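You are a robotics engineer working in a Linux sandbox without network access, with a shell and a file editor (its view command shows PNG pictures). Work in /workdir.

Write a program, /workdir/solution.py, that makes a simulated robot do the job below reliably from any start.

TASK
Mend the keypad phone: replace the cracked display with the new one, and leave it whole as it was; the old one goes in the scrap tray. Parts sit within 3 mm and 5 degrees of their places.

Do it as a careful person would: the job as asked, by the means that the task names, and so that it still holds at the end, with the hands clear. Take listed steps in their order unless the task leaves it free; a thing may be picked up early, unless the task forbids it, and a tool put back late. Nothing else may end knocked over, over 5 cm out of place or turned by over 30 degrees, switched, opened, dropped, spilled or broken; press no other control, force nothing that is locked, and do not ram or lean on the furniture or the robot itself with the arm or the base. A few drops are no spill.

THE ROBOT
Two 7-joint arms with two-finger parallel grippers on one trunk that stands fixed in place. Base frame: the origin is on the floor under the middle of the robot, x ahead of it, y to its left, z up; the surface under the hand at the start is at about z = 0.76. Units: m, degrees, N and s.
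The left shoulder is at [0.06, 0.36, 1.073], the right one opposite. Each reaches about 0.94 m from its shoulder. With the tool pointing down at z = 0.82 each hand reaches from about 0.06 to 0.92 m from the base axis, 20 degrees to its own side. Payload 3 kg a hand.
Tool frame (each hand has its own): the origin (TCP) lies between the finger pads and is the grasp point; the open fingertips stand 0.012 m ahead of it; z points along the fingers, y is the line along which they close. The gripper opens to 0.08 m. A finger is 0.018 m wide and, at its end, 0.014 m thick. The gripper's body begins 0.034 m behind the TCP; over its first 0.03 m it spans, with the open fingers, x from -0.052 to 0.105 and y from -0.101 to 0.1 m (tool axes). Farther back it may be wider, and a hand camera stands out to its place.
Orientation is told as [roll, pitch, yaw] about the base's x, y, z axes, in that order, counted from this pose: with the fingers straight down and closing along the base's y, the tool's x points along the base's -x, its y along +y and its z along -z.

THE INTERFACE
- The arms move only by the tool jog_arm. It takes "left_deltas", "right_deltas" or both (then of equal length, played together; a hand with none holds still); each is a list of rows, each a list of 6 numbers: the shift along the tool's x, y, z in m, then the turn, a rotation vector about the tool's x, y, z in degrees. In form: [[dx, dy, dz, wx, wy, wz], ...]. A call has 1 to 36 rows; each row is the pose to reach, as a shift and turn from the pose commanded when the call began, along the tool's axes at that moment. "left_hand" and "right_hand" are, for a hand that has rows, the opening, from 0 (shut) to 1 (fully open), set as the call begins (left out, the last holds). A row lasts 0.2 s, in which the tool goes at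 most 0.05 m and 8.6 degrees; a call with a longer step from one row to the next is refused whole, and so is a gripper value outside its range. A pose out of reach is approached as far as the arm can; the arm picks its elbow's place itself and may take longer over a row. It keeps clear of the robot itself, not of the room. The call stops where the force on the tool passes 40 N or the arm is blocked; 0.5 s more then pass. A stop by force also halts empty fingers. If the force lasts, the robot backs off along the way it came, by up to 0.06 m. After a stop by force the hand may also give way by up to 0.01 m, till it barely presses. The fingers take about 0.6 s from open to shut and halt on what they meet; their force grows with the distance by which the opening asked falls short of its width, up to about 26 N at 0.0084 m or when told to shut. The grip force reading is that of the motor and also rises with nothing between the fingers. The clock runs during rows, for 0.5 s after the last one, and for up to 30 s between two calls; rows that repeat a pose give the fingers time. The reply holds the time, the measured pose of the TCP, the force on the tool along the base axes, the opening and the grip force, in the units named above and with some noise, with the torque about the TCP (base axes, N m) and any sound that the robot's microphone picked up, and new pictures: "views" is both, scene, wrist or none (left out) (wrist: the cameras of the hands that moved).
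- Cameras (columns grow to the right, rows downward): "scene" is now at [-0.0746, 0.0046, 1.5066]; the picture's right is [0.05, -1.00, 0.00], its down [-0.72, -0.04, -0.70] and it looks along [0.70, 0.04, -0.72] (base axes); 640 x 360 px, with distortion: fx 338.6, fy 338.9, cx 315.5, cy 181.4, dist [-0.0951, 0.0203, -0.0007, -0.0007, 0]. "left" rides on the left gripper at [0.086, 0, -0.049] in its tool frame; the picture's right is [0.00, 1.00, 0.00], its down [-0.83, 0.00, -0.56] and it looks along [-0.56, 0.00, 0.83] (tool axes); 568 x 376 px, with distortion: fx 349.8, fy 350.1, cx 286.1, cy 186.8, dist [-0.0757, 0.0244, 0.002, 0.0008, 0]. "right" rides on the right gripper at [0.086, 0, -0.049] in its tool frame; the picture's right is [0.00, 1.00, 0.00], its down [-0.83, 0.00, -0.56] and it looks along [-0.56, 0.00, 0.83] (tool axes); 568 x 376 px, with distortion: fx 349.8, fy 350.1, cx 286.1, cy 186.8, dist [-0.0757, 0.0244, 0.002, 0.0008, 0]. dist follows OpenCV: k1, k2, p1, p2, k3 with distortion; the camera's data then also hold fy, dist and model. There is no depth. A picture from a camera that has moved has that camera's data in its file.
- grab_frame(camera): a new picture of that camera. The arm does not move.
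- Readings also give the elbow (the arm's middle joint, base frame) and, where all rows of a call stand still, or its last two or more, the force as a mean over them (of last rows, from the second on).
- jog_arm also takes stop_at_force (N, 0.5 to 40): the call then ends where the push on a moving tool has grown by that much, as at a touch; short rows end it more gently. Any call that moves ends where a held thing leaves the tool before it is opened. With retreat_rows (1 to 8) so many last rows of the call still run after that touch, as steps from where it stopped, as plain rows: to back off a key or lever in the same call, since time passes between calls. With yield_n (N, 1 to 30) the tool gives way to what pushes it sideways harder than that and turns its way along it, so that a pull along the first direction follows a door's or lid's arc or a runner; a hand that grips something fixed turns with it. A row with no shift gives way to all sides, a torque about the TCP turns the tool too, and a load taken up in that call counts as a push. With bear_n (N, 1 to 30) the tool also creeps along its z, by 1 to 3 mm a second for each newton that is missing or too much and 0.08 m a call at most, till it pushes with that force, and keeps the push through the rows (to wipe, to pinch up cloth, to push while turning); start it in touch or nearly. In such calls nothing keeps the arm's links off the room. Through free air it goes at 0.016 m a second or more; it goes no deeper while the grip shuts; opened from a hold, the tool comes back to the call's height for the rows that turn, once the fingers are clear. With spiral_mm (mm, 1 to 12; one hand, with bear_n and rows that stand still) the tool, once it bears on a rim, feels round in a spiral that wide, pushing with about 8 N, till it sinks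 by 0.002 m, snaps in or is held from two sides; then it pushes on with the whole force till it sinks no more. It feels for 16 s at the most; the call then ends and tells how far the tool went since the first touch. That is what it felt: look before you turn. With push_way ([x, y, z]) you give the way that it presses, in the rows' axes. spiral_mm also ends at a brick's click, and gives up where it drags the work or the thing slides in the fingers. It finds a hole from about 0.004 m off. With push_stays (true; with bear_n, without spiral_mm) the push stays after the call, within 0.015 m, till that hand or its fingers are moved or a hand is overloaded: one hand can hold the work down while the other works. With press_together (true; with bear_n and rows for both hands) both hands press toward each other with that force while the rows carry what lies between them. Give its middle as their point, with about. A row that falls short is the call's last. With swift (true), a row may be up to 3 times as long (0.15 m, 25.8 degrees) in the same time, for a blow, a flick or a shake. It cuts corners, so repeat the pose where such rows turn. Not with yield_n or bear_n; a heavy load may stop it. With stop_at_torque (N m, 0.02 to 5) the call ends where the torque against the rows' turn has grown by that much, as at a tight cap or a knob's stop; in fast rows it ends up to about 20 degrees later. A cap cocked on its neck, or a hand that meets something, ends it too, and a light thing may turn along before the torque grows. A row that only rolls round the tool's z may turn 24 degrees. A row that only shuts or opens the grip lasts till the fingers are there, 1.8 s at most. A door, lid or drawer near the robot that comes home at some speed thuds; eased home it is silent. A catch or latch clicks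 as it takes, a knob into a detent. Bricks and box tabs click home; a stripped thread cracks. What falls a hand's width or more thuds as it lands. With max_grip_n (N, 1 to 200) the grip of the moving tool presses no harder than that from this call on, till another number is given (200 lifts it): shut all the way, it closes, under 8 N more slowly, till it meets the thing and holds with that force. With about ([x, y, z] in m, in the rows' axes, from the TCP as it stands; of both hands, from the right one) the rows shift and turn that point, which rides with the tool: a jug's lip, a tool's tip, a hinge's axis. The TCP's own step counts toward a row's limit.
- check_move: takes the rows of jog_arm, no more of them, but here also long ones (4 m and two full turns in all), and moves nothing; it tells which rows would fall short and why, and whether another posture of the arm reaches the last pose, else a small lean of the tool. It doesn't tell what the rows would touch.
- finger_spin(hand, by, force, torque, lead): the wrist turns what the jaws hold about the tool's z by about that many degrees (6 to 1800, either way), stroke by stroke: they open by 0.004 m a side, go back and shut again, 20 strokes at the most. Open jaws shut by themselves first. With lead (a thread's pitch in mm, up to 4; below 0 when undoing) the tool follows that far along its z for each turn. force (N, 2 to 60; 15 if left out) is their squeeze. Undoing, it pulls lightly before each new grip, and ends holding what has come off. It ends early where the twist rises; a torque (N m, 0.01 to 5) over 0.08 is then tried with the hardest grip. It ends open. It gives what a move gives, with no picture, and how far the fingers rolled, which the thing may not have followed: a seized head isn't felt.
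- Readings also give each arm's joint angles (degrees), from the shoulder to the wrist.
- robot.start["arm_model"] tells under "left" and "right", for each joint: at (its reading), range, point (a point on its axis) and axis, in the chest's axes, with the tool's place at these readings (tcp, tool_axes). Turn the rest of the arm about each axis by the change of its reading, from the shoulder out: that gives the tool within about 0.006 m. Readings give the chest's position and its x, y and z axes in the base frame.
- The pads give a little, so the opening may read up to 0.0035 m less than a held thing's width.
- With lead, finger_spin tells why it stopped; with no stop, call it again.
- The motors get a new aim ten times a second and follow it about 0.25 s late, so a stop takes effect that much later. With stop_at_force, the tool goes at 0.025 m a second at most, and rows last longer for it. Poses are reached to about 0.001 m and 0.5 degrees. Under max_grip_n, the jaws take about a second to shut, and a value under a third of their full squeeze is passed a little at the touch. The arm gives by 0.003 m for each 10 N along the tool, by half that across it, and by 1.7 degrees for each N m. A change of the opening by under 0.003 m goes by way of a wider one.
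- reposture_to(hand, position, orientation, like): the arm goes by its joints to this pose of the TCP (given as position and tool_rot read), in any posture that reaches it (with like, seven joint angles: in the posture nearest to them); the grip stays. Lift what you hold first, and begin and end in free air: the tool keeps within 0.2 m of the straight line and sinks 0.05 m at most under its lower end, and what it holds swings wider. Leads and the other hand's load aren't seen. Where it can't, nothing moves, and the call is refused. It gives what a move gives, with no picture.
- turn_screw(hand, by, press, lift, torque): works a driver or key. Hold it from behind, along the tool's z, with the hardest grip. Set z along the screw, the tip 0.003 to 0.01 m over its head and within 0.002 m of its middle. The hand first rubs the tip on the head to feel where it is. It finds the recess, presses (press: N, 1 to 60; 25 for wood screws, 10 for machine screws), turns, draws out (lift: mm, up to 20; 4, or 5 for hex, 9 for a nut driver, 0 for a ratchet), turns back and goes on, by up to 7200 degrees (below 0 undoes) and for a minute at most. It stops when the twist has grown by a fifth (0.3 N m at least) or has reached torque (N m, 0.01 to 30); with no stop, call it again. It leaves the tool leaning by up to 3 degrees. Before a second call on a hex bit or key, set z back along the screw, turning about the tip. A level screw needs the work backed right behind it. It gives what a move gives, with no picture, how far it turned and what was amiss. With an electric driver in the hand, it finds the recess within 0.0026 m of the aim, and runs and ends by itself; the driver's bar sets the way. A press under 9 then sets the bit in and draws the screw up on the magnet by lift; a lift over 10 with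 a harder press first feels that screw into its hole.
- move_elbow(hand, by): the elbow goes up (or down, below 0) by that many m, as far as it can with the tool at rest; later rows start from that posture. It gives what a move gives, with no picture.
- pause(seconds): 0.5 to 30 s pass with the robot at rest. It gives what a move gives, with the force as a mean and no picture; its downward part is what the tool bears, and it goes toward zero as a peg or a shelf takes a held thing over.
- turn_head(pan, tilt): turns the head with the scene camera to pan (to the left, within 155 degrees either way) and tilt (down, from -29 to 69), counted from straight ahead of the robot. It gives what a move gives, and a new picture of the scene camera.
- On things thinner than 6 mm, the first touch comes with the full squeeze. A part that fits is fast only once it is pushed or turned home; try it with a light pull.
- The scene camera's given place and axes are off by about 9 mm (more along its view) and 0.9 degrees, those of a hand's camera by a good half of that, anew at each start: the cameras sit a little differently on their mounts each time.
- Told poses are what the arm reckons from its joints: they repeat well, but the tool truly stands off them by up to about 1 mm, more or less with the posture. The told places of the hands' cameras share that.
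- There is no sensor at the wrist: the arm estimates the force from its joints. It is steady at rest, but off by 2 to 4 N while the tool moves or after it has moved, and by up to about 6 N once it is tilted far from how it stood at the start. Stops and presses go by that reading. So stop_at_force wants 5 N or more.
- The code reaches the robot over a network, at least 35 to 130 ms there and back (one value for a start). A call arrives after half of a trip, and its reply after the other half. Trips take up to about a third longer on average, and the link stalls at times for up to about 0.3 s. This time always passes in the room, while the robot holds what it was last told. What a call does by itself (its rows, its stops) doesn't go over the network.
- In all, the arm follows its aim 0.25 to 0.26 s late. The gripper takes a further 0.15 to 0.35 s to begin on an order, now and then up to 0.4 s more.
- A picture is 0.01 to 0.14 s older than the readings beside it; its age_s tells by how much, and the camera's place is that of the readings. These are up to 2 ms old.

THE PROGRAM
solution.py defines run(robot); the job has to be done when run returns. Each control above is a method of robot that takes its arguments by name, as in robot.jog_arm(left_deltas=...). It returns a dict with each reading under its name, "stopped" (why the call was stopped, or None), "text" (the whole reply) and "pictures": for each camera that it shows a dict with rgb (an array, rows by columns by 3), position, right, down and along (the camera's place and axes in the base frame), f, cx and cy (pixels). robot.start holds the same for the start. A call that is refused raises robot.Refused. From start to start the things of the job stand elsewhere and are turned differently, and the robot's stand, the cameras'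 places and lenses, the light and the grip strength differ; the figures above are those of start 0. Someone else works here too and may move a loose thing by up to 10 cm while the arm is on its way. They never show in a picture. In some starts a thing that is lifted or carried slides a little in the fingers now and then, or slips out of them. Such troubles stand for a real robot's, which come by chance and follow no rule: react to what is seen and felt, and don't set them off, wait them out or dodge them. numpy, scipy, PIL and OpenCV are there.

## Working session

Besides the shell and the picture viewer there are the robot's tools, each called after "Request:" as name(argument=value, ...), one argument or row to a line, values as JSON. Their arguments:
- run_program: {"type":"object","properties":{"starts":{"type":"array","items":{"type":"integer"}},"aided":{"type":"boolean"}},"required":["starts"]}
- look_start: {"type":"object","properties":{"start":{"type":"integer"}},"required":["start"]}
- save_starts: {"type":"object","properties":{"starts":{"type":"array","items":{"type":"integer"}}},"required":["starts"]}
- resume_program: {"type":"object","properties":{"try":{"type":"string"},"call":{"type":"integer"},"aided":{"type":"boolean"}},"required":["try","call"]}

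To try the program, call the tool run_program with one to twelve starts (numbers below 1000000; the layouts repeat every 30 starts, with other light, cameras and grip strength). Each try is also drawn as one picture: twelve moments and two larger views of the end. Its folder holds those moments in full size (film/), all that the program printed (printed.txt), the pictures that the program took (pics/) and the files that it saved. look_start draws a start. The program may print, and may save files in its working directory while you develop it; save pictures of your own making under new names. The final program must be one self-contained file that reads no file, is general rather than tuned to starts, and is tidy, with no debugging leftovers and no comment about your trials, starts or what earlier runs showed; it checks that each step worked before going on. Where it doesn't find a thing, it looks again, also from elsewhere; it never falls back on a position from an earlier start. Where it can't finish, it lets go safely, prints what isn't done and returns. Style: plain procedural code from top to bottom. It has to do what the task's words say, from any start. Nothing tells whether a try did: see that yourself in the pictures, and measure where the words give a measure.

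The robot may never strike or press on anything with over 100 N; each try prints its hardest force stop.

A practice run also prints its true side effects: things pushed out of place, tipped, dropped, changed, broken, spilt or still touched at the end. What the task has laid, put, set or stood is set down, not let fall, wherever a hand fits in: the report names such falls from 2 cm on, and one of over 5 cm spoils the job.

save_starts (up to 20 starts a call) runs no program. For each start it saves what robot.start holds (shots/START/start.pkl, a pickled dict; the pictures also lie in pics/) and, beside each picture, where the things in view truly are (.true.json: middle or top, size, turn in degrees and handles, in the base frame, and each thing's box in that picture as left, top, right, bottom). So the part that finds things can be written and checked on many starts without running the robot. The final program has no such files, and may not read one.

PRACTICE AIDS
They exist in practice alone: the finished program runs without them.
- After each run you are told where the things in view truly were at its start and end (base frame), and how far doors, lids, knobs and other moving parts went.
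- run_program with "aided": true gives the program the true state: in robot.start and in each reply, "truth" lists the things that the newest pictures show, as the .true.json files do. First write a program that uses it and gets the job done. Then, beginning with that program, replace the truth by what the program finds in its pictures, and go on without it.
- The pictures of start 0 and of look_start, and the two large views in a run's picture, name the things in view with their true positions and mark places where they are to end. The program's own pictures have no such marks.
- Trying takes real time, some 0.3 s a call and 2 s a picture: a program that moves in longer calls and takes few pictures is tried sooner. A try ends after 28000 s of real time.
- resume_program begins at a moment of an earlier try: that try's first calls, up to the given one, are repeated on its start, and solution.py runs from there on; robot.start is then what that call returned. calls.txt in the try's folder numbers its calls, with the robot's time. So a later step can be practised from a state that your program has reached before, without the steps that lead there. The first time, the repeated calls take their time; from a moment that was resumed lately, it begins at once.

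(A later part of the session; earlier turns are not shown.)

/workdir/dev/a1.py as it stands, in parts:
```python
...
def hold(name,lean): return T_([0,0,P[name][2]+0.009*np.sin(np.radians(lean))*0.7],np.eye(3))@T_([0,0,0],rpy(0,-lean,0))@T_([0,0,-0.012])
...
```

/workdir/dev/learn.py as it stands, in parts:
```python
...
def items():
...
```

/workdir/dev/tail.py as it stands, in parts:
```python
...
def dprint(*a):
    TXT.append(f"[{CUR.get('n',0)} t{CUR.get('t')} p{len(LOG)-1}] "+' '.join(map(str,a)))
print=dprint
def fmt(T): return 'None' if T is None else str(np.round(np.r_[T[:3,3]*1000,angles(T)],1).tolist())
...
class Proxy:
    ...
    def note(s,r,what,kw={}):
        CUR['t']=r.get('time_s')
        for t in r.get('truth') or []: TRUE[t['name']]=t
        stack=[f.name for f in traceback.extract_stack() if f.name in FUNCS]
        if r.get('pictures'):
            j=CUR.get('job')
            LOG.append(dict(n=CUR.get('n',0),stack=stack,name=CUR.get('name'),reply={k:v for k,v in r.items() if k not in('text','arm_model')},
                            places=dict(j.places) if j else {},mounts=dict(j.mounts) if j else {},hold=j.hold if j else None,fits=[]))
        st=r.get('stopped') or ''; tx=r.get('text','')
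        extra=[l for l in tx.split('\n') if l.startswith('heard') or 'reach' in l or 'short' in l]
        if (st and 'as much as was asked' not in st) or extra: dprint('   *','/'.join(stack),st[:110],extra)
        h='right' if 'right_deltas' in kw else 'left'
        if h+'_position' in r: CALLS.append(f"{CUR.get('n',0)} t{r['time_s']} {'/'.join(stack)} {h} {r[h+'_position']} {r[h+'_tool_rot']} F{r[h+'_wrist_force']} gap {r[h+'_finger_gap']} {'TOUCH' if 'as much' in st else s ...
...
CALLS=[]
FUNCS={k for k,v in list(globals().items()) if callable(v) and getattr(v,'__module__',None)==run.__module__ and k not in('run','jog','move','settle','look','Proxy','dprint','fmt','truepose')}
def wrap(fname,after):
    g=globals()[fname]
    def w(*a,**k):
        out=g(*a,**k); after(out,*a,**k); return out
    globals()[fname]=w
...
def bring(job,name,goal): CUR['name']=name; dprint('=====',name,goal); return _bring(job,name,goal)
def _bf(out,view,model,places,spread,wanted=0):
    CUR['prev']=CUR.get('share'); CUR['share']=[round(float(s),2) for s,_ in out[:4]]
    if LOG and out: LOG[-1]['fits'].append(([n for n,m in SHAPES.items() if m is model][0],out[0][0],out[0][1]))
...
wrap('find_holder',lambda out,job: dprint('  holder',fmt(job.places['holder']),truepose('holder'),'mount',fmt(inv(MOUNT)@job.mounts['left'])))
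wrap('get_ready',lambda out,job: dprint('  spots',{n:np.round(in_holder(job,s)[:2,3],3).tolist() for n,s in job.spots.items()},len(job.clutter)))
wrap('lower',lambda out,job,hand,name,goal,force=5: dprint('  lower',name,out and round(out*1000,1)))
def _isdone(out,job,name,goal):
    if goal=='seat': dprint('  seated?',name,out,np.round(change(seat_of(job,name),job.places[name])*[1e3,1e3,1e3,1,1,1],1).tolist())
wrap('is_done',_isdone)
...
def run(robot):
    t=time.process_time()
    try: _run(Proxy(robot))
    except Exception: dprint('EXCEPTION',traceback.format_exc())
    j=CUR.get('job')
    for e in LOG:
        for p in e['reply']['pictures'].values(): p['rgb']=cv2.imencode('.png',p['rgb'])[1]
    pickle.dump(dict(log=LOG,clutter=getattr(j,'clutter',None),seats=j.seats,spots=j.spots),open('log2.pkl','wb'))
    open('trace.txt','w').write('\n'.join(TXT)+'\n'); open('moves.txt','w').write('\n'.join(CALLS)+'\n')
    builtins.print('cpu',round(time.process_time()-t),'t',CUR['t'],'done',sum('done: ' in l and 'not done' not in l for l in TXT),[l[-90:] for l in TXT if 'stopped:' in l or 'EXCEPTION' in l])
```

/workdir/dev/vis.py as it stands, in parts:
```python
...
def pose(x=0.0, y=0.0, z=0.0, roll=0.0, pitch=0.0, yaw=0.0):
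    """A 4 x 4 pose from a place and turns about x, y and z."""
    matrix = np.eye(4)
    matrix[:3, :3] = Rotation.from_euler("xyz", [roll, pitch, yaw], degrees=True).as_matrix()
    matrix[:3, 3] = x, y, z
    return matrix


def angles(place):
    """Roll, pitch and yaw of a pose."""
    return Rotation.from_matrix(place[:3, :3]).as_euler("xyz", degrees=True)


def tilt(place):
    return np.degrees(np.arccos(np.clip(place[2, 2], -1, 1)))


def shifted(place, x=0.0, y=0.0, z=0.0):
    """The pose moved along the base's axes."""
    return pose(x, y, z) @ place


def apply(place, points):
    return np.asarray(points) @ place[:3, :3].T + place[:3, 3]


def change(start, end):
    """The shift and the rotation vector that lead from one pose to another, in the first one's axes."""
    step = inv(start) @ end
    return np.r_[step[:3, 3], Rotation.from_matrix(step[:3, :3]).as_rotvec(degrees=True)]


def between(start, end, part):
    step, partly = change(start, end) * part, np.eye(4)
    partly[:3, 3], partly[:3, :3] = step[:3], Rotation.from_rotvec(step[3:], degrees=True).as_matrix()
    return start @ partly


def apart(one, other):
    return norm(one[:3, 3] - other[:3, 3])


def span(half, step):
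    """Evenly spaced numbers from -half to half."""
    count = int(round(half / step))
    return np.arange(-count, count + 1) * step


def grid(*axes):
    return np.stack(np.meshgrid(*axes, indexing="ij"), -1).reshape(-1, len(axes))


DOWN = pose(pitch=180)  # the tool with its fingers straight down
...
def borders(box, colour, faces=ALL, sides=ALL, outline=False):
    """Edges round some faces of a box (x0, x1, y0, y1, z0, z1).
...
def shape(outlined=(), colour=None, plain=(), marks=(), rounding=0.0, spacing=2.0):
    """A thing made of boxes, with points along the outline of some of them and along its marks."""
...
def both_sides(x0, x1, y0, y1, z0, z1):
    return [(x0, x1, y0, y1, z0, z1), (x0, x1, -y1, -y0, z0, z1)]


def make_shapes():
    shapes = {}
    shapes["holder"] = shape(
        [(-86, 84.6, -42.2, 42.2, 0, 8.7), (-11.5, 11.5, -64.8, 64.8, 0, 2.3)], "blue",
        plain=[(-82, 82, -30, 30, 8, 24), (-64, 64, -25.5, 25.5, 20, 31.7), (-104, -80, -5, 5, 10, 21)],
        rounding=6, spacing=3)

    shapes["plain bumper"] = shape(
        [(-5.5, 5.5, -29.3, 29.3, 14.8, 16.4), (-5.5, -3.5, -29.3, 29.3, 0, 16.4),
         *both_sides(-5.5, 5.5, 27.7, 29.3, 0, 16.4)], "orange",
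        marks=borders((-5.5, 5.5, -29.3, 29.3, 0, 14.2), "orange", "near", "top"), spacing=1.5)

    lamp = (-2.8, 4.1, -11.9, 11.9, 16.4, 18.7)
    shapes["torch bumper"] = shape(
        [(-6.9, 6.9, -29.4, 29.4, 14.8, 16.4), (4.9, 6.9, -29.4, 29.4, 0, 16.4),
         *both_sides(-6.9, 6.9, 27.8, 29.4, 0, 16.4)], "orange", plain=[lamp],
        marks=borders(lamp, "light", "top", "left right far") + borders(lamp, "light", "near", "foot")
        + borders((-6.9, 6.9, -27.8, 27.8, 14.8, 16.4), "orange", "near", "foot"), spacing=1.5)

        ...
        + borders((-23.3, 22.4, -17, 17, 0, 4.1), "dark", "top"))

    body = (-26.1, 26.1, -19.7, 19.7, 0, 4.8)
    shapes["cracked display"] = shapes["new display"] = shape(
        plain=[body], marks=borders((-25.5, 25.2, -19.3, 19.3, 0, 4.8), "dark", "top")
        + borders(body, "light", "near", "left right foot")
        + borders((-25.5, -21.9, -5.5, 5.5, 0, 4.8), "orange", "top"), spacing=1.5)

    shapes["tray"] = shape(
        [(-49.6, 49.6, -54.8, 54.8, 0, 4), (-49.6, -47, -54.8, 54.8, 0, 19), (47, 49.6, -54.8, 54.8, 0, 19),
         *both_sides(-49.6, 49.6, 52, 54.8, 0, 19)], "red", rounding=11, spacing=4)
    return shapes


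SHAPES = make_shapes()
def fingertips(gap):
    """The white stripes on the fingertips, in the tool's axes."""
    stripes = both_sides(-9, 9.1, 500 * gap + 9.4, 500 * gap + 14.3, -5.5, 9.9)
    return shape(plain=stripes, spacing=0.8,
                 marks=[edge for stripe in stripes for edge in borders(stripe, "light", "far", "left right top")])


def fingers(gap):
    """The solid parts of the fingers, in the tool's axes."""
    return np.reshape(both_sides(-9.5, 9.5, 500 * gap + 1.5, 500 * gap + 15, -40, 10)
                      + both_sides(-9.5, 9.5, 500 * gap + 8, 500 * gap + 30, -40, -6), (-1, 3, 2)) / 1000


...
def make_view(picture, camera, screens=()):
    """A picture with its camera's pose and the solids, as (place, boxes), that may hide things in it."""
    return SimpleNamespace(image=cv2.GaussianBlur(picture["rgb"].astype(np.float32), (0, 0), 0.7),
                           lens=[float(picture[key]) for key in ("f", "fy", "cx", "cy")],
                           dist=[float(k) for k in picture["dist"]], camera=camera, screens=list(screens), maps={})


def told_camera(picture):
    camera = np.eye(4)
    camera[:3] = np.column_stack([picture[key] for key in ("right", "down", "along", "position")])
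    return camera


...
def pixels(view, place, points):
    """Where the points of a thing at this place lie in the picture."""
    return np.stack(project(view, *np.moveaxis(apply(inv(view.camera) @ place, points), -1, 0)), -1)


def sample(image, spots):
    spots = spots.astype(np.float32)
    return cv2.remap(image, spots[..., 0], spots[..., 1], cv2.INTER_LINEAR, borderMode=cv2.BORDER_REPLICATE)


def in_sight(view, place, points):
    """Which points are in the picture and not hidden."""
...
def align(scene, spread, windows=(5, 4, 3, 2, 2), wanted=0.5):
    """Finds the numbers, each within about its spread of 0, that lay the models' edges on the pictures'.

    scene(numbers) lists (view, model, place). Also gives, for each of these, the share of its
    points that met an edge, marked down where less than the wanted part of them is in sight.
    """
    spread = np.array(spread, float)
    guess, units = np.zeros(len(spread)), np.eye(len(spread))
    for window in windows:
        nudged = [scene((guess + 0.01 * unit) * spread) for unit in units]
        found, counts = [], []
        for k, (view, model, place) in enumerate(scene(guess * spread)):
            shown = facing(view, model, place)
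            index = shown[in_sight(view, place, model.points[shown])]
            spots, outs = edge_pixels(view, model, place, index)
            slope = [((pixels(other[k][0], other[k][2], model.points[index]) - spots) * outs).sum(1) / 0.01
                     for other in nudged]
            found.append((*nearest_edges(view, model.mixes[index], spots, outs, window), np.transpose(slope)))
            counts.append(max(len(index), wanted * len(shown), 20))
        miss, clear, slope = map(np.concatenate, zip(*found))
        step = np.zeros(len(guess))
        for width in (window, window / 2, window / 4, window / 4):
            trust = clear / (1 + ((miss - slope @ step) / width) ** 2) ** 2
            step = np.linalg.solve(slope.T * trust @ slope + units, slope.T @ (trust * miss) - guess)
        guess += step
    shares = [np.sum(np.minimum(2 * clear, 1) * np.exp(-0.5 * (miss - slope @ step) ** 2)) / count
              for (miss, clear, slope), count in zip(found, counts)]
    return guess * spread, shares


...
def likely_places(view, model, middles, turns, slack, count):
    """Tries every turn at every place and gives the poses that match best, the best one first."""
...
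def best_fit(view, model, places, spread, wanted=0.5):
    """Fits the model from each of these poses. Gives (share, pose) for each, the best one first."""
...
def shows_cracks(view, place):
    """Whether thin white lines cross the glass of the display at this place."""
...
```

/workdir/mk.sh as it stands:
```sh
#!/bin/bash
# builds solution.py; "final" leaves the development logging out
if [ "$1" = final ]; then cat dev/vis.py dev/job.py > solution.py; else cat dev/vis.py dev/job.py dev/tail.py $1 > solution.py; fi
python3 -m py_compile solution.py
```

```bash
cd /workdir && python3 - <<'EOF'
v=open('dev/vis.py').read()
def repv(a,b):
    global v
    assert v.count(a)==1,(v.count(a),a)
    v=v.replace(a,b)
repv('''*both_sides(-5.5, 5.5, 27.7, 29.3, 0, 16.4)], "orange",
        marks=borders((-5.5, 5.5, -29.3, 29.3, 0, 14.2), "orange", "near", "top"), spacing=1.5)''','''*both_sides(-5.5, 5.5, 27.7, 29.3, 0, 16.4)], "orange", spacing=1.5)''')
repv('''    shapes["tray"] = shape(''','''    shapes["rest"] = shape([(-40, 40, -35, 35, 0, 13)], "light")

    shapes["tray"] = shape(''')
repv('''    scene(numbers) lists (view, model, place). Also gives, for each of these, the share of its
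    points that met an edge, marked down where less than the wanted part of them is in sight.''','''    scene(numbers) lists (view, model, place). Also gives, for each of these, the share of its
    points that met an edge, with each colour counting alike, and marked down where less than the
    wanted part of them is in sight.''')
repv("found, counts = [], []","found, sights = [], []")
repv("            counts.append(max(len(index), wanted * len(shown), 20))\n","            sights.append((model.mixes[index], min(len(index) / max(wanted * len(shown), 20), 1)))\n")
repv('''    shares = [np.sum(np.minimum(2 * clear, 1) * np.exp(-0.5 * (miss - slope @ step) ** 2)) / count
              for (miss, clear, slope), count in zip(found, counts)]
''','''    shares = []
    for (miss, clear, slope), (mixes, enough) in zip(found, sights):
        met = np.minimum(2 * clear, 1) * np.exp(-0.5 * (miss - slope @ step) ** 2)
        weights = 1 / np.maximum(np.bincount(mixes)[mixes], 16)
        shares.append(enough * (met @ weights) / max(weights.sum(), 1e-9))
''')
open('dev/vis.py','w').write(v)
EOF
cat > dev/job.py <<'EOF'


# ------------------------------------------------------------------ the parts and the bench

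BENCH = 0.76
TRAY_FLOOR = 0.004
LANE = -0.15  # this far before the holder's middle the hand passes the leaflet that stands on its left
STRIP = np.array([(-0.228, -0.22), (-0.082, 0.52)])  # corners, from the holder, of the bench where parts are laid
TRAVEL = 0.83  # height of the empty tool on its way
CLEARANCE = 0.007  # of a carried part over other things


def part(width, seat, tip, spot, below=(), carried=0.014, snaps=False, outward=0.0):
    """width: between the fingers; seat: x and z from the holder; tip: of the fingers over the foot;
    spot: x and y from the holder where it is best laid down; below: what shows in the phone before it
    goes on; carried: height over bare bench; outward: how far from the phone's end it is lowered."""
    return SimpleNamespace(width=width, seat=pose(seat[0], 0, seat[1]), tip=tip, spot=spot, below=list(below),
                           carried=carried, snaps=snaps, outward=outward)


PARTS = {
    "plain bumper": part(0.059, (-0.0614, 0.025), 0.006, (-0.195, 0.34), ["front shell", "torch bumper"],
                         snaps=True, outward=-0.0012),
    "torch bumper": part(0.059, (0.0614, 0.025), 0.006, (-0.145, 0.34), ["front shell"], snaps=True, outward=0.0012),
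    "front shell": part(0.054, (0, 0.029), 0.0018, (-0.155, 0.245), ["bezel", "keypad"], snaps=True),
    "keypad": part(0.044, (-0.0297, 0.0306), 0.002, (-0.16, 0.16), ["bezel"]),
    "bezel": part(0.044, (0.026, 0.032), 0.0008, (-0.16, 0.08), ["new display"]),
    "cracked display": part(0.04, (0.0256, 0.0307), 0.0021, (-0.165, -0.01), carried=0.022),
    "new display": part(0.04, (0.0256, 0.0307), 0.0018, (-0.165, -0.01), carried=0.022),
}
COVERS = ["plain bumper", "torch bumper", "front shell", "keypad", "bezel"]  # from the top down

SHOULDERS = {"left": (0.06, 0.36, 1.073), "right": (0.06, -0.36, 1.073)}
PARKED = {"left": pose(0.45, 0.4, 1.02) @ DOWN, "right": pose(0.45, -0.4, 1.02) @ DOWN}
MOUNT = pose(0.086, 0, -0.049, -34.2, 0, 90)  # a hand's camera in the tool's axes, as designed


class Retry(Exception):
    """A step did not work, and is begun again from what is seen."""


class GiveUp(Exception):
    """The job cannot be finished."""


def level(place):
    return pose(*place[:3, 3], yaw=angles(place)[2])


def in_holder(job, place):
    return inv(job.places["holder"]) @ place


def sag(name, place):
    """How far the lowest corner of a part lies under the middle of its foot."""
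    model = SHAPES[name]
    return place[2, 3] - apply(place, grid(*zip(model.low, model.high)))[:, 2].min()


def heights_under(job, name, place, room):
    """Heights of the known things under a part at this place and the fingers beside it, with room all round."""
    model = SHAPES[name]
    xs = np.linspace(min(model.low[0], -0.009) - room, max(model.high[0], 0.009) + room, 24)
    points = apply(level(place), grid(xs, span(model.high[1] + 0.016 + room, 0.004), [0]))
    heights = np.full(len(points), job.places["holder"][2, 3])
    for other, other_place in job.places.items():
        if other != name and apart(place, other_place) < 0.25:
            local = apply(inv(level(other_place)), points)[:, :2]
            for solid in SHAPES[other].solids:
                over = ((local > solid[:2, 0]) & (local < solid[:2, 1])).all(1)
                heights[over] = np.maximum(heights[over], apply(other_place, grid(*solid))[:, 2].max())
    return heights


def bench_spot(job, hand, name):
    """The nearest place to a part's own that is bare, has room for the fingers and lies in reach."""
    model, holder = SHAPES[name], job.places["holder"]
    offsets = grid(span(0.03, 0.01), span(0.5, 0.01))
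    for middle in PARTS[name].spot + offsets[np.argsort(norm(offsets * (2, 1), axis=1))]:
        low, high = middle + model.low[:2] - (0.004, 0.022), middle + model.high[:2] + (0.004, 0.022)
        spot = holder @ pose(*middle)
        if ((low > STRIP[0]).all() and (high < STRIP[1]).all()
                and ((job.clutter > low) & (job.clutter < high)).all(1).sum() <= 20
                and heights_under(job, name, spot, 0.012).max() <= holder[2, 3]
                and all(reaches(either, grip_pose(name, spot, 0)) for either in (hand, "left"))):
            return spot
    raise GiveUp(f"there is no room on the bench for the {name}")


def tray_spot(job):
    """The middle of the tray's floor, turned as little as the tray's sides allow."""
    tray = job.places["tray"]
    return pose(*tray[:2, 3], job.places["holder"][2, 3] + TRAY_FLOOR, yaw=(angles(tray)[2] + 55) % 90 - 55)


def seat_of(job, name):
    """Where a part belongs, reckoned from where the bumpers sat on the two ends of the phone."""
    near, far = job.ends["plain bumper"], job.ends["torch bumper"]
    middle = pose(*(near + far) / 2, yaw=np.degrees(np.arctan2(far[1] - near[1], far[0] - near[0])))
    return shifted(middle, z=-PARTS["plain bumper"].seat[2, 3]) @ PARTS[name].seat


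# ------------------------------------------------------------------ moving


def measured(job, hand):
    return pose(*job.reply[hand + "_position"], *job.reply[hand + "_tool_rot"]) @ DOWN


def gap(job, hand):
    return job.reply[hand + "_finger_gap"]


def jog(job, hand, poses, opening=None, **options):
    """One call to the arm. Keeps track of the pose it is commanded to, and tells if it got there."""
    start = job.aims[hand]
    if opening is not None:
        options[hand + "_hand"] = float(np.clip(opening / 0.08, 0, 1))
    options[hand + "_deltas"] = [change(start, place).tolist() for place in poses]
    job.reply = job.robot.jog_arm(**options)
    job.heard += " ".join(line for line in job.reply["text"].splitlines() if line.startswith("heard"))
    stopped, now = job.reply["stopped"], measured(job, hand)
    if stopped and "row's line" in stopped:
        line = poses[-1][:3, 3] - start[:3, 3]
        job.aims[hand] = between(start, poses[-1], (now[:3, 3] - start[:3, 3]) @ line / max(line @ line, 1e-9))
    elif stopped or "bear_n" in options or "out of reach" in job.reply["text"]:
        job.aims[hand] = now
    else:
        job.aims[hand] = poses[-1]
    return not stopped


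def move(job, hand, *corners, step=0.04, **options):
    """Moves the tool straight from pose to pose, and tells if it got there without being stopped."""
    poses = [job.aims[hand]]
    for corner in corners:
        start, way = poses[-1], change(poses[-1], corner)
        count = max(1, int(np.ceil(max(norm(way[:3]) / step, norm(way[3:]) / 7.5))))
        poses += [between(start, corner, (k + 1) / count) for k in range(count)]
    return all(jog(job, hand, poses[first:first + 36], **options) for first in range(1, len(poses), 36))


def rise(job, hand, height, step=0.015):
    move(job, hand, shifted(job.aims[hand], z=height), step=step)


def settle(job, hand, **options):
    """Lets the tool come to rest in free air, and draws the commanded pose toward the measured one."""
    jog(job, hand, [job.aims[hand]] * 2, **options)
    job.aims[hand] = between(job.aims[hand], measured(job, hand), 0.5)


def set_fingers(job, hand, opening):
    jog(job, hand, [job.aims[hand]], opening=opening)


def way(job, start, end, step):
    """Poses from one place to another, by the lane where the straight way could meet the leaflet."""
    first, last = in_holder(job, start)[:2, 3], in_holder(job, end)[:2, 3]
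    corners = [first, last]
    if max(first[1], last[1]) > 0.02 and abs(first[1] - last[1]) > 0.02:
        corners[1:1] = [(min(first[0], LANE), first[1]), (min(last[0], LANE), last[1])]
    corners = apply(job.places["holder"], np.column_stack([corners, np.zeros(len(corners))]))
    lengths = np.r_[0, np.cumsum(norm(np.diff(corners, axis=0), axis=1))]
    poses = []
    for fraction in np.linspace(0, 1, int(lengths[-1] / step) + 2):
        poses.append(between(start, end, fraction))
        poses[-1][:2, 3] = [np.interp(fraction * lengths[-1], lengths, corners[:, axis]) for axis in (0, 1)]
    return poses


def travel(job, hand, goal, **options):
    """Takes the empty hand to a pose, over everything on the bench. The other hand makes way first."""
    other = "right" if hand == "left" else "left"
    if apart(job.aims[other], PARKED[other]) > 0.05 and goal is not PARKED[hand]:
        travel(job, other, PARKED[other])
    poses = way(job, job.aims[hand], goal, 0.04)
    for place in poses:
        place[2, 3] = max(place[2, 3], TRAVEL)
    if not move(job, hand, *poses, goal, step=0.045, **options):
        raise Retry("the arm was stopped on its way")


def over(tool):
    """The pose above this one from which the hand looks before it comes down."""
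    return shifted(tool, z=max(0.03, TRAVEL - tool[2, 3]))


def reaches(hand, tool):
    """Whether the wrist, which sits behind and beside the tool, is within the arm's length."""
    wrist = tool[:3, 3] - 0.207 * tool[:3, 2] - SHOULDERS[hand]
    along = wrist @ tool[:3, 2]
    return np.hypot(norm(wrist - along * tool[:3, 2]) - 0.088, along) < 0.714


def grip_pose(name, place, lean):
    """The tool's pose for holding a part, leaning so that the wrist is nearer to the robot.

    On a part that lies aslant the fingers go deeper, to catch its lower side.
    """
    roll, pitch = np.abs(np.sin(np.radians(angles(place)[:2])))
    tip = PARTS[name].tip + 0.0063 * np.sin(np.radians(lean)) - PARTS[name].width / 2 * roll - 0.005 * pitch
    return level(place) @ pose(z=tip, pitch=-lean) @ DOWN @ pose(z=-0.012)


def least_lean(hand, name, *places):
    """The least lean with which a hand reaches a part at all these places, or None."""
    for lean in range(15 if "bumper" in name else 9):
        if all(reaches(hand, grip_pose(name, place, lean)) for place in places):
            return lean
    return None


# ------------------------------------------------------------------ looking


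def look(job, hand, sought=None):
    """A picture from the hand at rest. The fingers and the known things, but for the one sought, hide others."""
    settle(job, hand, views="wrist")
    tool = measured(job, hand)
    screens = [(place, SHAPES[name].solids) for name, place in job.places.items() if name != sought]
    return make_view(job.reply["pictures"][hand], tool @ job.mounts[hand], screens + [(tool, fingers(gap(job, hand)))])


def look_at(job, hand, point, distance, sought=None):
    """A picture of a point on the bench, from as near to this distance as the arm gets."""
    tool = shifted(DOWN, *(point - apply(DOWN @ MOUNT, (0, 0, distance))))
    while not reaches(hand, tool):
        inward = np.subtract(SHOULDERS[hand], tool[:3, 3])[:2]
        tool = shifted(tool, *(0.01 * inward / norm(inward)))
    travel(job, hand, tool, opening=0.08)
    return look(job, hand, sought)


def calibrate(job, hand):
    """Finds how a hand's camera sits on its mount, from the fingertips at two openings."""
    pairs = []
    for opening in (0.03, 0.08):
        set_fingers(job, hand, opening)
        view = look(job, hand)
        view.camera, view.screens = MOUNT, []
        pairs.append((view, fingertips(gap(job, hand))))
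    shifts = grid(span(0.016, 0.001), span(0.016, 0.001), span(0.03, 0.002)) @ MOUNT[:3, :3].T
    fits = []
    for shift in (shift for view, tips in pairs for shift in likely_places(view, tips, shifts, [pose()], 3, 2)):
        def tool_seen(numbers):
            return MOUNT @ inv(pose(*numbers)) @ inv(MOUNT) @ shift
        numbers, shares = align(lambda numbers: [(view, tips, tool_seen(numbers)) for view, tips in pairs],
                                (0.005, 0.005, 0.005, 0.5, 0.5, 0.5))
        fits.append((np.mean(shares), inv(tool_seen(numbers)) @ MOUNT))
    share, job.mounts[hand] = max(fits, key=lambda fit: fit[0])
    job.tips[hand] = pairs
    return share > 0.55


def find_holder(job):
    """Finds the holder with the head's camera, then closely with the left hand's, which it helps to calibrate."""
    model = SHAPES["holder"]
    for pan, head_tilt in ((10, 45), (35, 45), (-20, 45), (10, 35), (10, 58)):
        job.reply = job.robot.turn_head(pan=pan, tilt=head_tilt)
        picture = job.reply["pictures"]["scene"]
        view = make_view(picture, told_camera(picture))
        middles = grid(np.arange(0.45, 1, 0.004), np.arange(-0.4, 0.6, 0.004), [BENCH])
        places = likely_places(view, model, middles, [pose(yaw=yaw) for yaw in span(10, 10)], 1, 6)
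        share, rough = best_fit(view, model, places, (0.01, 0.01, 0.001, 0.1, 0.1, 2))[0]
        if share < 0.55:
            continue
        job.places["holder"] = rough = pose(*rough[:2, 3], BENCH, yaw=angles(rough)[2])
        view = look_at(job, "left", apply(rough, (-0.04, 0, 0)), 0.3, "holder")
        middles = rough[:3, 3] + grid(span(0.06, 0.002), span(0.06, 0.002), span(0.008, 0.008))
        places = likely_places(view, model, middles, [pose(yaw=yaw) for yaw in span(12, 4)], 3, 4)
        share, holder = best_fit(view, model, places, (0.005, 0.005, 0.005, 1, 1, 2))[0]
        if share < 0.6:
            continue
        job.places["holder"] = holder = level(holder)
        views = [view, look_at(job, "left", apply(holder, (-0.01, 0, 0.02)), 0.2, "holder")]
        mount = job.mounts["left"]

        def scene(numbers):
            fix, place = pose(*numbers[:6]), holder @ pose(*numbers[6:9], yaw=numbers[9])
            return ([(view, model, view.camera @ inv(fix) @ inv(view.camera) @ place) for view in views]
                    + [(view, tips, MOUNT @ inv(mount @ fix)) for view, tips in job.tips["left"]])
        numbers = align(scene, (0.003, 0.003, 0.003, 1, 1, 1, 0.005, 0.005, 0.005, 1), (8, 6, 4, 3, 2, 2))[0]
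        job.mounts["left"] = mount @ pose(*numbers[:6])
        job.places["holder"] = holder @ pose(*numbers[6:9], yaw=numbers[9])
        return
    raise GiveUp("the phone's holder was not found")


def survey(job):
    """Marks where the strip of bench before the holder and the leaflet is not bare wood."""
    holder = job.places["holder"]
    cells = grid(np.arange(*STRIP[:, 0], 0.002), np.arange(*STRIP[:, 1], 0.002), [0])
    seen, marked = np.zeros((2, len(cells)), bool)
    for y in (0.32, -0.04):
        view = look_at(job, "left", apply(holder, (-0.12, y, 0)), 0.3)
        steep = np.hypot(*(cv2.Sobel(view.image, cv2.CV_32F, *order, scale=1 / 8) for order in ((1, 0), (0, 1))))
        shown = in_sight(view, holder, cells)
        marked |= shown & (sample(steep.max(2), pixels(view, holder, cells)[:, None])[:, 0] > 9)
        seen |= shown
    job.clutter = cells[marked | ~seen, :2]


def believable(job, view, name, place):
    """Whether a good match can be the thing itself rather than one that is like it."""
    height = place[2, 3] - sag(name, place) - job.places["holder"][2, 3]
    if "display" in name and shows_cracks(view, place) != (name == "cracked display"):
        return False
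    twins = [other for other in job.places if other != name and "bumper" in other and "bumper" in name]
    return -0.008 < height < 0.055 and all(apart(place, job.places[twin]) > 0.009 for twin in twins)


def recognise(job, view, name, places, least, wanted=0.5):
    """The best fit from these poses that is good enough and believable, or None."""
    for share, place in best_fit(view, SHAPES[name], places, (0.004, 0.004, 0.006, 8, 8, 5), wanted):
        if share > least and believable(job, view, name, place):
            return place
    return None


def find_near(job, view, name, guess, reach=0.012):
    """The pose of a thing that should be about at the guessed one, or None. A slight tilt is taken for none."""
    middles = guess[:3, 3] + grid(span(reach, 0.001), span(reach, 0.001), span(0.004, 0.002))
    turns = [pose(yaw=yaw) @ shifted(guess, *-guess[:3, 3]) for yaw in span(8, 4)]
    place = recognise(job, view, name, [guess] + likely_places(view, SHAPES[name], middles, turns, 3, 3), 0.5, 0.2)
    if place is not None and tilt(place) < (5 if "bumper" in name else 2):
        place = best_fit(view, SHAPES[name], [level(place)], (0.002, 0.002, 0.002, 0.05, 0.05, 2))[0][1]
    return place


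def find_anywhere(job, view, name, guess):
    """The pose of a thing that lies flat anywhere in the picture, or aslant near the guessed place, or None."""
    model, bench, yaw = SHAPES[name], job.places["holder"][2, 3], angles(guess)[2]
    middle = np.r_[guess[:2, 3], bench]
    middles = middle + grid(span(0.26, 0.003), span(0.3, 0.003), [0.004, 0.03][:1 if name == "tray" else 2])
    middles = middles[in_sight(SimpleNamespace(**{**vars(view), "screens": []}), pose(), middles)]
    turns = [pose(yaw=yaw + turn) for turn in span(90 if name == "tray" else 60, 7.5)]
    place = recognise(job, view, name, likely_places(view, model, middles, turns, 3, 8), 0.66)
    if place is None and name != "tray":
        middles = middle + grid(span(0.075, 0.003), span(0.075, 0.003), (0.01, 0.028))
        turns = [pose(0, 0, 0, roll, pitch, yaw + turn)
                 for roll, pitch, turn in grid(span(36, 18), span(36, 18), span(30, 10))]
        place = recognise(job, view, name, likely_places(view, model, middles, turns, 3, 12), 0.62)
    return place


def search(job, name, guess):
    """Looks for a thing around a place, from one viewpoint after another, and notes where it is."""
    job.places.pop(name, None)
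    for dx, dy, distance in ((0, 0, 0.24), (0.07, 0, 0.22), (0, -0.14, 0.28), (0, 0.14, 0.28), (-0.04, 0, 0.3),
                             (-0.1, 0, 0.22), (0, -0.28, 0.28), (0, 0.28, 0.28)):
        point = np.r_[guess[:2, 3] + (dx, dy), BENCH]
        hand = "left" if point[1] > -0.2 else "right"
        place = find_anywhere(job, look_at(job, hand, point, distance), name, guess)
        if place is not None:
            view = look_at(job, "left" if place[1, 3] > -0.2 else "right", place[:3, 3], 0.19)
            place = find_near(job, view, name, place)
        if place is not None:
            job.places[name] = place
            return
    raise GiveUp(f"the {name} was not found")


def confirm(job, view, name, reach=0.012):
    """Notes where a thing is now: about where it was, or else wherever a search finds it. Tells which."""
    place = find_near(job, view, name, job.places[name], reach)
    if place is None:
        search(job, name, job.places[name])
    else:
        job.places[name] = place
    return place is not None


def inspect(job, hand, name, lean):
    """Looks at a part from just above, with the fingers open for it. Tells if it was about where it had been."""
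    for _ in range(3):
        guess = job.places[name]
        travel(job, hand, over(grip_pose(name, guess, lean)), opening=PARTS[name].width + 0.012)
        if not confirm(job, look(job, hand, name), name):
            return False
        if apart(job.places[name], guess) < 0.003:
            break
    return True


# ------------------------------------------------------------------ handling


def check_held(job, hand, name):
    """Makes sure that the part is still between the fingers, else finds where it fell."""
    if gap(job, hand) < PARTS[name].width - 0.012:
        guess, job.hold = level(measured(job, hand) @ job.hold), None
        rise(job, hand, 0.04)
        search(job, name, guess)
        raise Retry("it slipped out of the fingers")


def see_held(job, hand, name):
    """Measures how the part sits between the fingers, where it may slide and turn."""
    view = look(job, hand, name)
    check_held(job, hand, name)
    model, tool = SHAPES[name], measured(job, hand)
    guess = tool @ job.hold
    middles = guess[:3, 3] + grid(span(0.008, 0.001), [0], np.arange(-0.014, 0.005, 0.001)) @ guess[:3, :3].T
    turns = [shifted(guess, *-guess[:3, 3]) @ pose(pitch=pitch) for pitch in span(16, 4)]
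    places = [guess] + likely_places(view, model, middles, turns, 2, 3)
    share, place = best_fit(view, model, places, (0.003, 0.001, 0.003, 0.5, 3, 1), 0.3)[0]
    turn = change(guess, place)[4]
    if abs(turn) < 1.5:
        place = best_fit(view, model, [place @ pose(pitch=-turn)], (0.003, 0.001, 0.003, 0.5, 0.05, 1))[0][1]
    if share > 0.4:
        job.hold = inv(tool) @ place
    job.places[name] = tool @ job.hold
    return view


def drag(job, hand, name, lean):
    """Draws a part that cannot be gripped downhill and toward free bench, with the shut fingers on its top."""
    place = job.places[name]
    steps = [0.03 * np.array([np.cos(way), np.sin(way)]) for way in np.arange(12) * np.pi / 6]
    steps = [step for step in steps if step[0] > 0 or in_holder(job, shifted(place, *step))[0, 3] > STRIP[0, 0] + 0.03]
    step = min(steps, key=lambda step: heights_under(job, name, shifted(place, *step), 0.004).mean()
               - 0.3 * step @ place[:2, 2])
    top = shifted(level(place), *step / 5, SHAPES[name].high[2]) @ pose(pitch=-lean) @ DOWN @ pose(z=-0.012)
    travel(job, hand, over(top), opening=0)
    move(job, hand, shifted(top, z=0.016), step=0.02, stop_at_force=8)
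    move(job, hand, shifted(top, z=-0.012), step=0.003, stop_at_force=5)
    move(job, hand, shifted(job.aims[hand], *step), step=0.002, bear_n=4, stop_at_force=15)
    move(job, hand, over(job.aims[hand]))
    search(job, name, level(shifted(place, *step)))


def grasp(job, hand, name, lean):
    """Comes down beside a part, looks at it once more and shuts the fingers. Tells if they have it."""
    grip = grip_pose(name, job.places[name], lean)
    move(job, hand, shifted(grip, z=0.022 + sag(name, job.places[name])), step=0.02)
    move(job, hand, grip, step=0.015, stop_at_force=8)
    if not confirm(job, look(job, hand, name), name, 0.005):
        raise Retry("it was moved while the hand came down")
    place = job.places[name]
    if "bumper" in name:
        job.ends.setdefault(name, place[:3, 3])
    grip = grip_pose(name, place, lean)
    if apart(grip, measured(job, hand)) > 0.0006:
        move(job, hand, grip, step=0.003, stop_at_force=6)
    if measured(job, hand)[2, 3] - grip[2, 3] > SHAPES[name].high[2] / 2:
        return False
    set_fingers(job, hand, 0)
    if abs(gap(job, hand) - PARTS[name].width) > 0.006:
        set_fingers(job, hand, PARTS[name].width + 0.012)
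        return False
    job.hold = inv(measured(job, hand)) @ place
    job.hold[1, 3] = 0
    return True


def pick(job, hand, name, lean):
    """Grips a part and lifts it clear. One that lies too awkwardly is first drawn to a better place."""
    if not inspect(job, hand, name, lean):
        raise Retry("it was not where it had been")
    if abs(angles(job.places[name])[0]) > 10 or not grasp(job, hand, name, lean):
        move(job, hand, over(job.aims[hand]), step=0.015)
        drag(job, hand, name, lean)
        raise Retry("the fingers had no room beside it")
    job.fitted.discard(name)
    place = job.places[name]
    height = heights_under(job, name, place, 0.004).max() + CLEARANCE + sag(name, place) - place[2, 3]
    rise(job, hand, 0.006, step=0.003)
    rise(job, hand, max(height, PARTS[name].carried) - 0.006, step=0.01)
    see_held(job, hand, name)


def resting(job, name, goal):
    """How the held part can stand on a place: aslant, on its lowest edge, if the hand would have to lean too far."""
    roll, pitch, yaw = angles(goal @ inv(job.hold) @ DOWN)
    place = pose(0, 0, 0, np.clip(roll, -3, 3), np.clip(pitch, -16, 8), yaw) @ DOWN @ job.hold
    place[:3, 3] = goal[:3, 3]
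    return shifted(place, z=sag(name, place))


def carry(job, hand, name, goal):
    """Carries the held part to just over a place, low but clear of all on the way, and looks at it there."""
    poses = way(job, job.aims[hand] @ job.hold, resting(job, name, goal), 0.025)
    floor = job.places["holder"][2, 3] + PARTS[name].carried
    heights = np.array([max(heights_under(job, name, place, 0.006).max() + CLEARANCE, floor) + sag(name, place)
                        for place in poses])
    for k, place in enumerate(poses):
        place[2, 3] = heights[max(k - 1, 0):k + 2].max()
    arrived = move(job, hand, *(place @ inv(job.hold) for place in poses), step=0.03)
    check_held(job, hand, name)
    if not arrived:
        raise Retry("the arm was stopped on its way")
    return see_held(job, hand, name)


def lower(job, hand, name, goal, force=5):
    """Lowers the held part till it touches. Gives how far over its goal it then stands."""
    goal = resting(job, name, goal)
    move(job, hand, shifted(goal @ inv(job.hold), z=-0.006), step=0.002, stop_at_force=force)
    check_held(job, hand, name)
    return (measured(job, hand) @ job.hold)[2, 3] - goal[2, 3]


def release(job, hand, name):
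    """Lets go of the part, rises, and sees where it has stayed."""
    job.places[name], job.hold = level(measured(job, hand) @ job.hold), None
    set_fingers(job, hand, PARTS[name].width + 0.009)
    move(job, hand, over(job.aims[hand]), step=0.015)
    view = look(job, hand, name)
    confirm(job, view, name, 0.006)
    return view


def set_down(job, hand, name, spot):
    """Lowers the held part onto a place and lets go. A touch that comes early is tried once more, harder."""
    if lower(job, hand, name, spot) > 0.003:
        lower(job, hand, name, spot, 8)
    return release(job, hand, name)


def lay_on_bench(job, hand, name):
    spot = bench_spot(job, hand, name)
    carry(job, hand, name, spot)
    set_down(job, hand, name, spot)


def lay_in_tray(job, hand, name):
    """Sets the held part down in the tray, if that is still there."""
    view = carry(job, hand, name, tray_spot(job))
    view.screens = [(job.places[name], SHAPES[name].solids), view.screens[-1]]
    tray = find_near(job, view, "tray", job.places["tray"])
    if tray is None:
        lay_on_bench(job, hand, name)
        search(job, "tray", job.places["tray"])
        raise Retry("the tray was not where it had been")
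    job.places["tray"] = tray
    move(job, hand, shifted(resting(job, name, tray_spot(job)), z=0.018) @ inv(job.hold))
    view = set_down(job, hand, name, tray_spot(job))
    view.screens = [view.screens[-1]]
    confirm(job, view, "tray")


def fit(job, hand, name):
    """Lowers the held part into its seat and presses it home, shifting it a little each time it catches."""
    seat, details = seat_of(job, name), PARTS[name]
    carry(job, hand, name, seat)
    above = job.places[name][2, 3] - seat[2, 3]
    for dx, dy in ((0, 0), (0, 0), (0, 0.0006), (0, -0.0006), (0.0007, 0), (-0.0007, 0)):
        goal = seat @ pose(dx + details.outward, dy)
        if tilt(resting(job, name, goal)) > 2:
            raise Retry("it has turned in the fingers")
        for _ in range(3):
            move(job, hand, shifted(goal, z=above) @ inv(job.hold), step=0.01)
            settle(job, hand)
            if apart(measured(job, hand) @ job.hold, shifted(goal, z=above)) < 0.0005:
                break
        job.heard = ""
        if lower(job, hand, name, goal) < 0.004:
            inward = seat[:2, 0] * -details.outward * ("snap" not in job.heard)
            move(job, hand, shifted(job.aims[hand], *inward, -0.003), step=0.001)
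            rise(job, hand, 0.0025)
        see_held(job, hand, name)
        height = job.places[name][2, 3] - seat[2, 3]
        if "snap" in job.heard if details.snaps else height < 0.0011:
            job.fitted.add(name)
            release(job, hand, name)
            return
        rise(job, hand, max(above - height, 0.003), step=0.005)
        see_held(job, hand, name)
        if "pop" in job.heard:
            job.fitted.discard("front shell")
            raise Retry("it caught, and pulled the shell loose")
    raise Retry("it did not go into its seat")


def bring(job, name, goal):
    """Takes a part to its goal ("bench", "tray" or "seat"), or first to the bench where one move won't do."""
    source, choices = job.places[name], []
    if goal == "seat" and tilt(source) < 5:
        choices += [("left", seat_of(job, name), fit)]
    if goal == "tray" and tilt(source) < 5:
        choices += [(hand, tray_spot(job), lay_in_tray) for hand in SHOULDERS]
    for hand, target, put in choices + [(hand, source, lay_on_bench) for hand in SHOULDERS]:
        lean = least_lean(hand, name, source, target)
        if lean is not None:
            job.holding = hand, name
            pick(job, hand, name, lean)
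            put(job, hand, name)
            return
    raise GiveUp(f"the {name} is out of reach")


def is_done(job, name, goal):
    """Whether a part, as last seen, lies at its goal."""
    place = job.places[name]
    if goal == "seat":
        off = np.abs(change(seat_of(job, name), place))
        return name in job.fitted and (off < (0.002, 0.0013, 0.0015, 2, 2, 2.5)).all()
    if goal == "tray":
        return (np.abs((inv(job.places["tray"]) @ place)[:3, 3]) < (0.032, 0.036, 0.008)).all() and tilt(place) < 5
    return in_holder(job, place)[2, 3] < 0.015 and tilt(place) < 5


def steps_to_mend(job, name):
    """Inspects the parts that show under this one, or on the whole phone. Gives the steps that put them right."""
    shown = PARTS[name].below if name in PARTS else COVERS[2::-1]
    for k, other in enumerate(shown):
        inspect(job, "left", other, least_lean("left", other, job.places[other]) or 0)
        if not is_done(job, other, "seat"):
            print(f"{other}: it has left its seat")
            return ([(upper, "bench") for upper in reversed(shown[k:])] + [(other, "check")]
                    + [(upper, "seat") for upper in shown[k:]] + [(name, "check")])
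    return []


# ------------------------------------------------------------------ the job


def get_ready(job):
    """Calibrates the hands' cameras and finds the phone, the bare bench, the tray and the new display."""
    for hand in PARKED:
        move(job, hand, PARKED[hand])
    for hand in PARKED:
        if not any(calibrate(job, hand) for _ in range(2)):
            raise GiveUp(f"the {hand} camera does not show its fingertips")
    find_holder(job)
    holder = job.places["holder"]
    for name in COVERS + ["cracked display"]:
        job.places[name] = holder @ PARTS[name].seat
    survey(job)
    search(job, "tray", holder @ pose(-0.1, -0.15))
    search(job, "new display", holder @ pose(-0.05, -0.13))
    job.places["rest"] = shifted(level(job.places["new display"]), z=-0.014)


def work(job, steps):
    """Works through the steps. After a mishap on the way in, the parts below are checked before they are covered."""
    for _ in range(120):
        if not steps:
            return
        name, goal = steps[0]
        try:
            if job.hold is not None:
                lay_on_bench(job, *job.holding)
            elif goal == "check":
                steps[:1] = steps_to_mend(job, name)
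            elif is_done(job, name, goal):
                print("done: {} to its {}".format(*steps.pop(0)))
            else:
                bring(job, name, goal)
        except Retry as trouble:
            print(f"{name}: {trouble}")
            if goal == "seat":
                steps[:0] = [(name, "bench"), (name, "check")]
    raise GiveUp("too many steps went wrong")


def clear_hands(job):
    """Sets down what is still held, right where it is, and takes both hands away from the bench."""
    if job.hold is not None:
        hand = job.holding[0]
        move(job, hand, shifted(job.aims[hand], z=-0.07), step=0.004, stop_at_force=5)
        set_fingers(job, hand, gap(job, hand) + 0.01)
    for hand in PARKED:
        if apart(job.aims[hand], PARKED[hand]) > 0.05:
            rise(job, hand, 0.04)
            move(job, hand, *way(job, job.aims[hand], PARKED[hand], 0.04), step=0.045)


def run(robot):
    job = SimpleNamespace(robot=robot, reply=robot.start, heard="", hold=None, holding=None, aims={}, tips={},
                          mounts={hand: MOUNT for hand in PARKED}, places={}, ends={}, fitted=set())
    job.aims = {hand: measured(job, hand) for hand in PARKED}
    steps = [(name, "bench") for name in COVERS] + [("cracked display", "tray"), ("new display", "seat")]
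    steps += [(name, "seat") for name in reversed(COVERS)] + [("phone", "check")]
    try:
        get_ready(job)
        work(job, steps)
        print("The phone is mended and whole, and the cracked display is in the scrap tray.")
    except (GiveUp, Retry, robot.Refused) as trouble:
        print(f"stopped: {trouble}")
        print("not done: " + ", ".join(f"{name} ({goal})" for name, goal in steps))
    clear_hands(job)
EOF
python3 - <<'EOF'
t=open('/workdir/dev/tail.py').read()
t=t.replace("wrap('get_ready',lambda out,job: dprint('  spots',{n:np.round(in_holder(job,s)[:2,3],3).tolist() for n,s in job.spots.items()},len(job.clutter)))","wrap('bench_spot',lambda out,job,hand,name: dprint('  spot',np.round(in_holder(job,out)[:2,3],3).tolist(),len(job.clutter)))")
t=t.replace("seats=j.seats,spots=j.spots","ends=j.ends")
t=t.replace("    if goal=='seat': dprint(","    if goal=='seat' and name in job.fitted: dprint(")
t=t.replace("if (st and 'as much as was asked' not in st) or extra: dprint('   *','/'.join(stack),st[:110],extra)","if (st and 'as much as was asked' not in st) or extra: dprint('   *','/'.join(stack[-3:]),'' if 'as much as' in st else st[:90],extra)")
t=t.replace("def _bf(","_inspect=inspect\ndef inspect(job,hand,name,lean): CUR['name']=name; return _inspect(job,hand,name,lean)\ndef _bf(")
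t=t.replace("'done',sum('done: ' in l and 'not done' not in l for l in TXT),[l[-90:] for l in TXT if 'stopped:' in l or 'EXCEPTION' in l])","'OK' if any('is mended' in l for l in TXT) else 'FAIL',[l.split('] ',1)[1][-70:] for l in TXT if 'stopped:' in l or 'EXCEPTION' in l or ': it ' in l or 'fingers had' in l or 'tray was' in l][:8])")
t=t.replace("'look','Proxy'","'look','work','rise','Proxy'")
open('/workdir/dev/tail.py','w').write(t)
EOF
cat > dev/drop.py <<'EOF'

# ---- dev only: lets parts fall on the way, to exercise the recovery
import random
_carry=carry; DROP={}
def carry(job,hand,name,goal):
    if not DROP:
        rng=random.Random(int(abs(job.robot.start['left_position'][0])*1e5)+int(job.mounts['left'][0,3]*1e7)+SEED)
        DROP['rng']=rng; DROP['n']=-1; DROP['plan']=set(rng.sample(DROP_FROM,DROP_N)); DROP['seen']={}
    key=(name,'in' if 'cracked display' in job.places and is_done(job,'cracked display','tray') and name!='cracked display' else 'out')
    if key in DROP['plan']:
        DROP['plan'].discard(key)
        poses = way(job, job.aims[hand] @ job.hold, resting(job, name, goal), 0.025)
        floor = job.places["holder"][2, 3] + PARTS[name].carried
        heights = np.array([max(heights_under(job, name, place, 0.006).max() + CLEARANCE, floor) + sag(name, place) for place in poses])
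        for k, place in enumerate(poses): place[2, 3] = heights[max(k - 1, 0):k + 2].max()
        near=[k for k,p in enumerate(poses[:-1]) if apart(p,job.places['holder'])<0.17]
        k=DROP['rng'].choice(near); at=between(poses[k],poses[k+1],DROP['rng'].random())
        move(job, hand, *(place @ inv(job.hold) for place in poses[:k+1]+[at]), step=0.03)
        check_held(job,hand,name)
        dprint('TESTDROP',key,fmt(in_holder(job,at)))
        set_fingers(job,hand,PARTS[name].width+0.012); rise(job,hand,0.02); set_fingers(job,hand,0.01)
        check_held(job,hand,name)
    return _carry(job,hand,name,goal)
EOF
./mk.sh && echo ok
```

```text
ok
```

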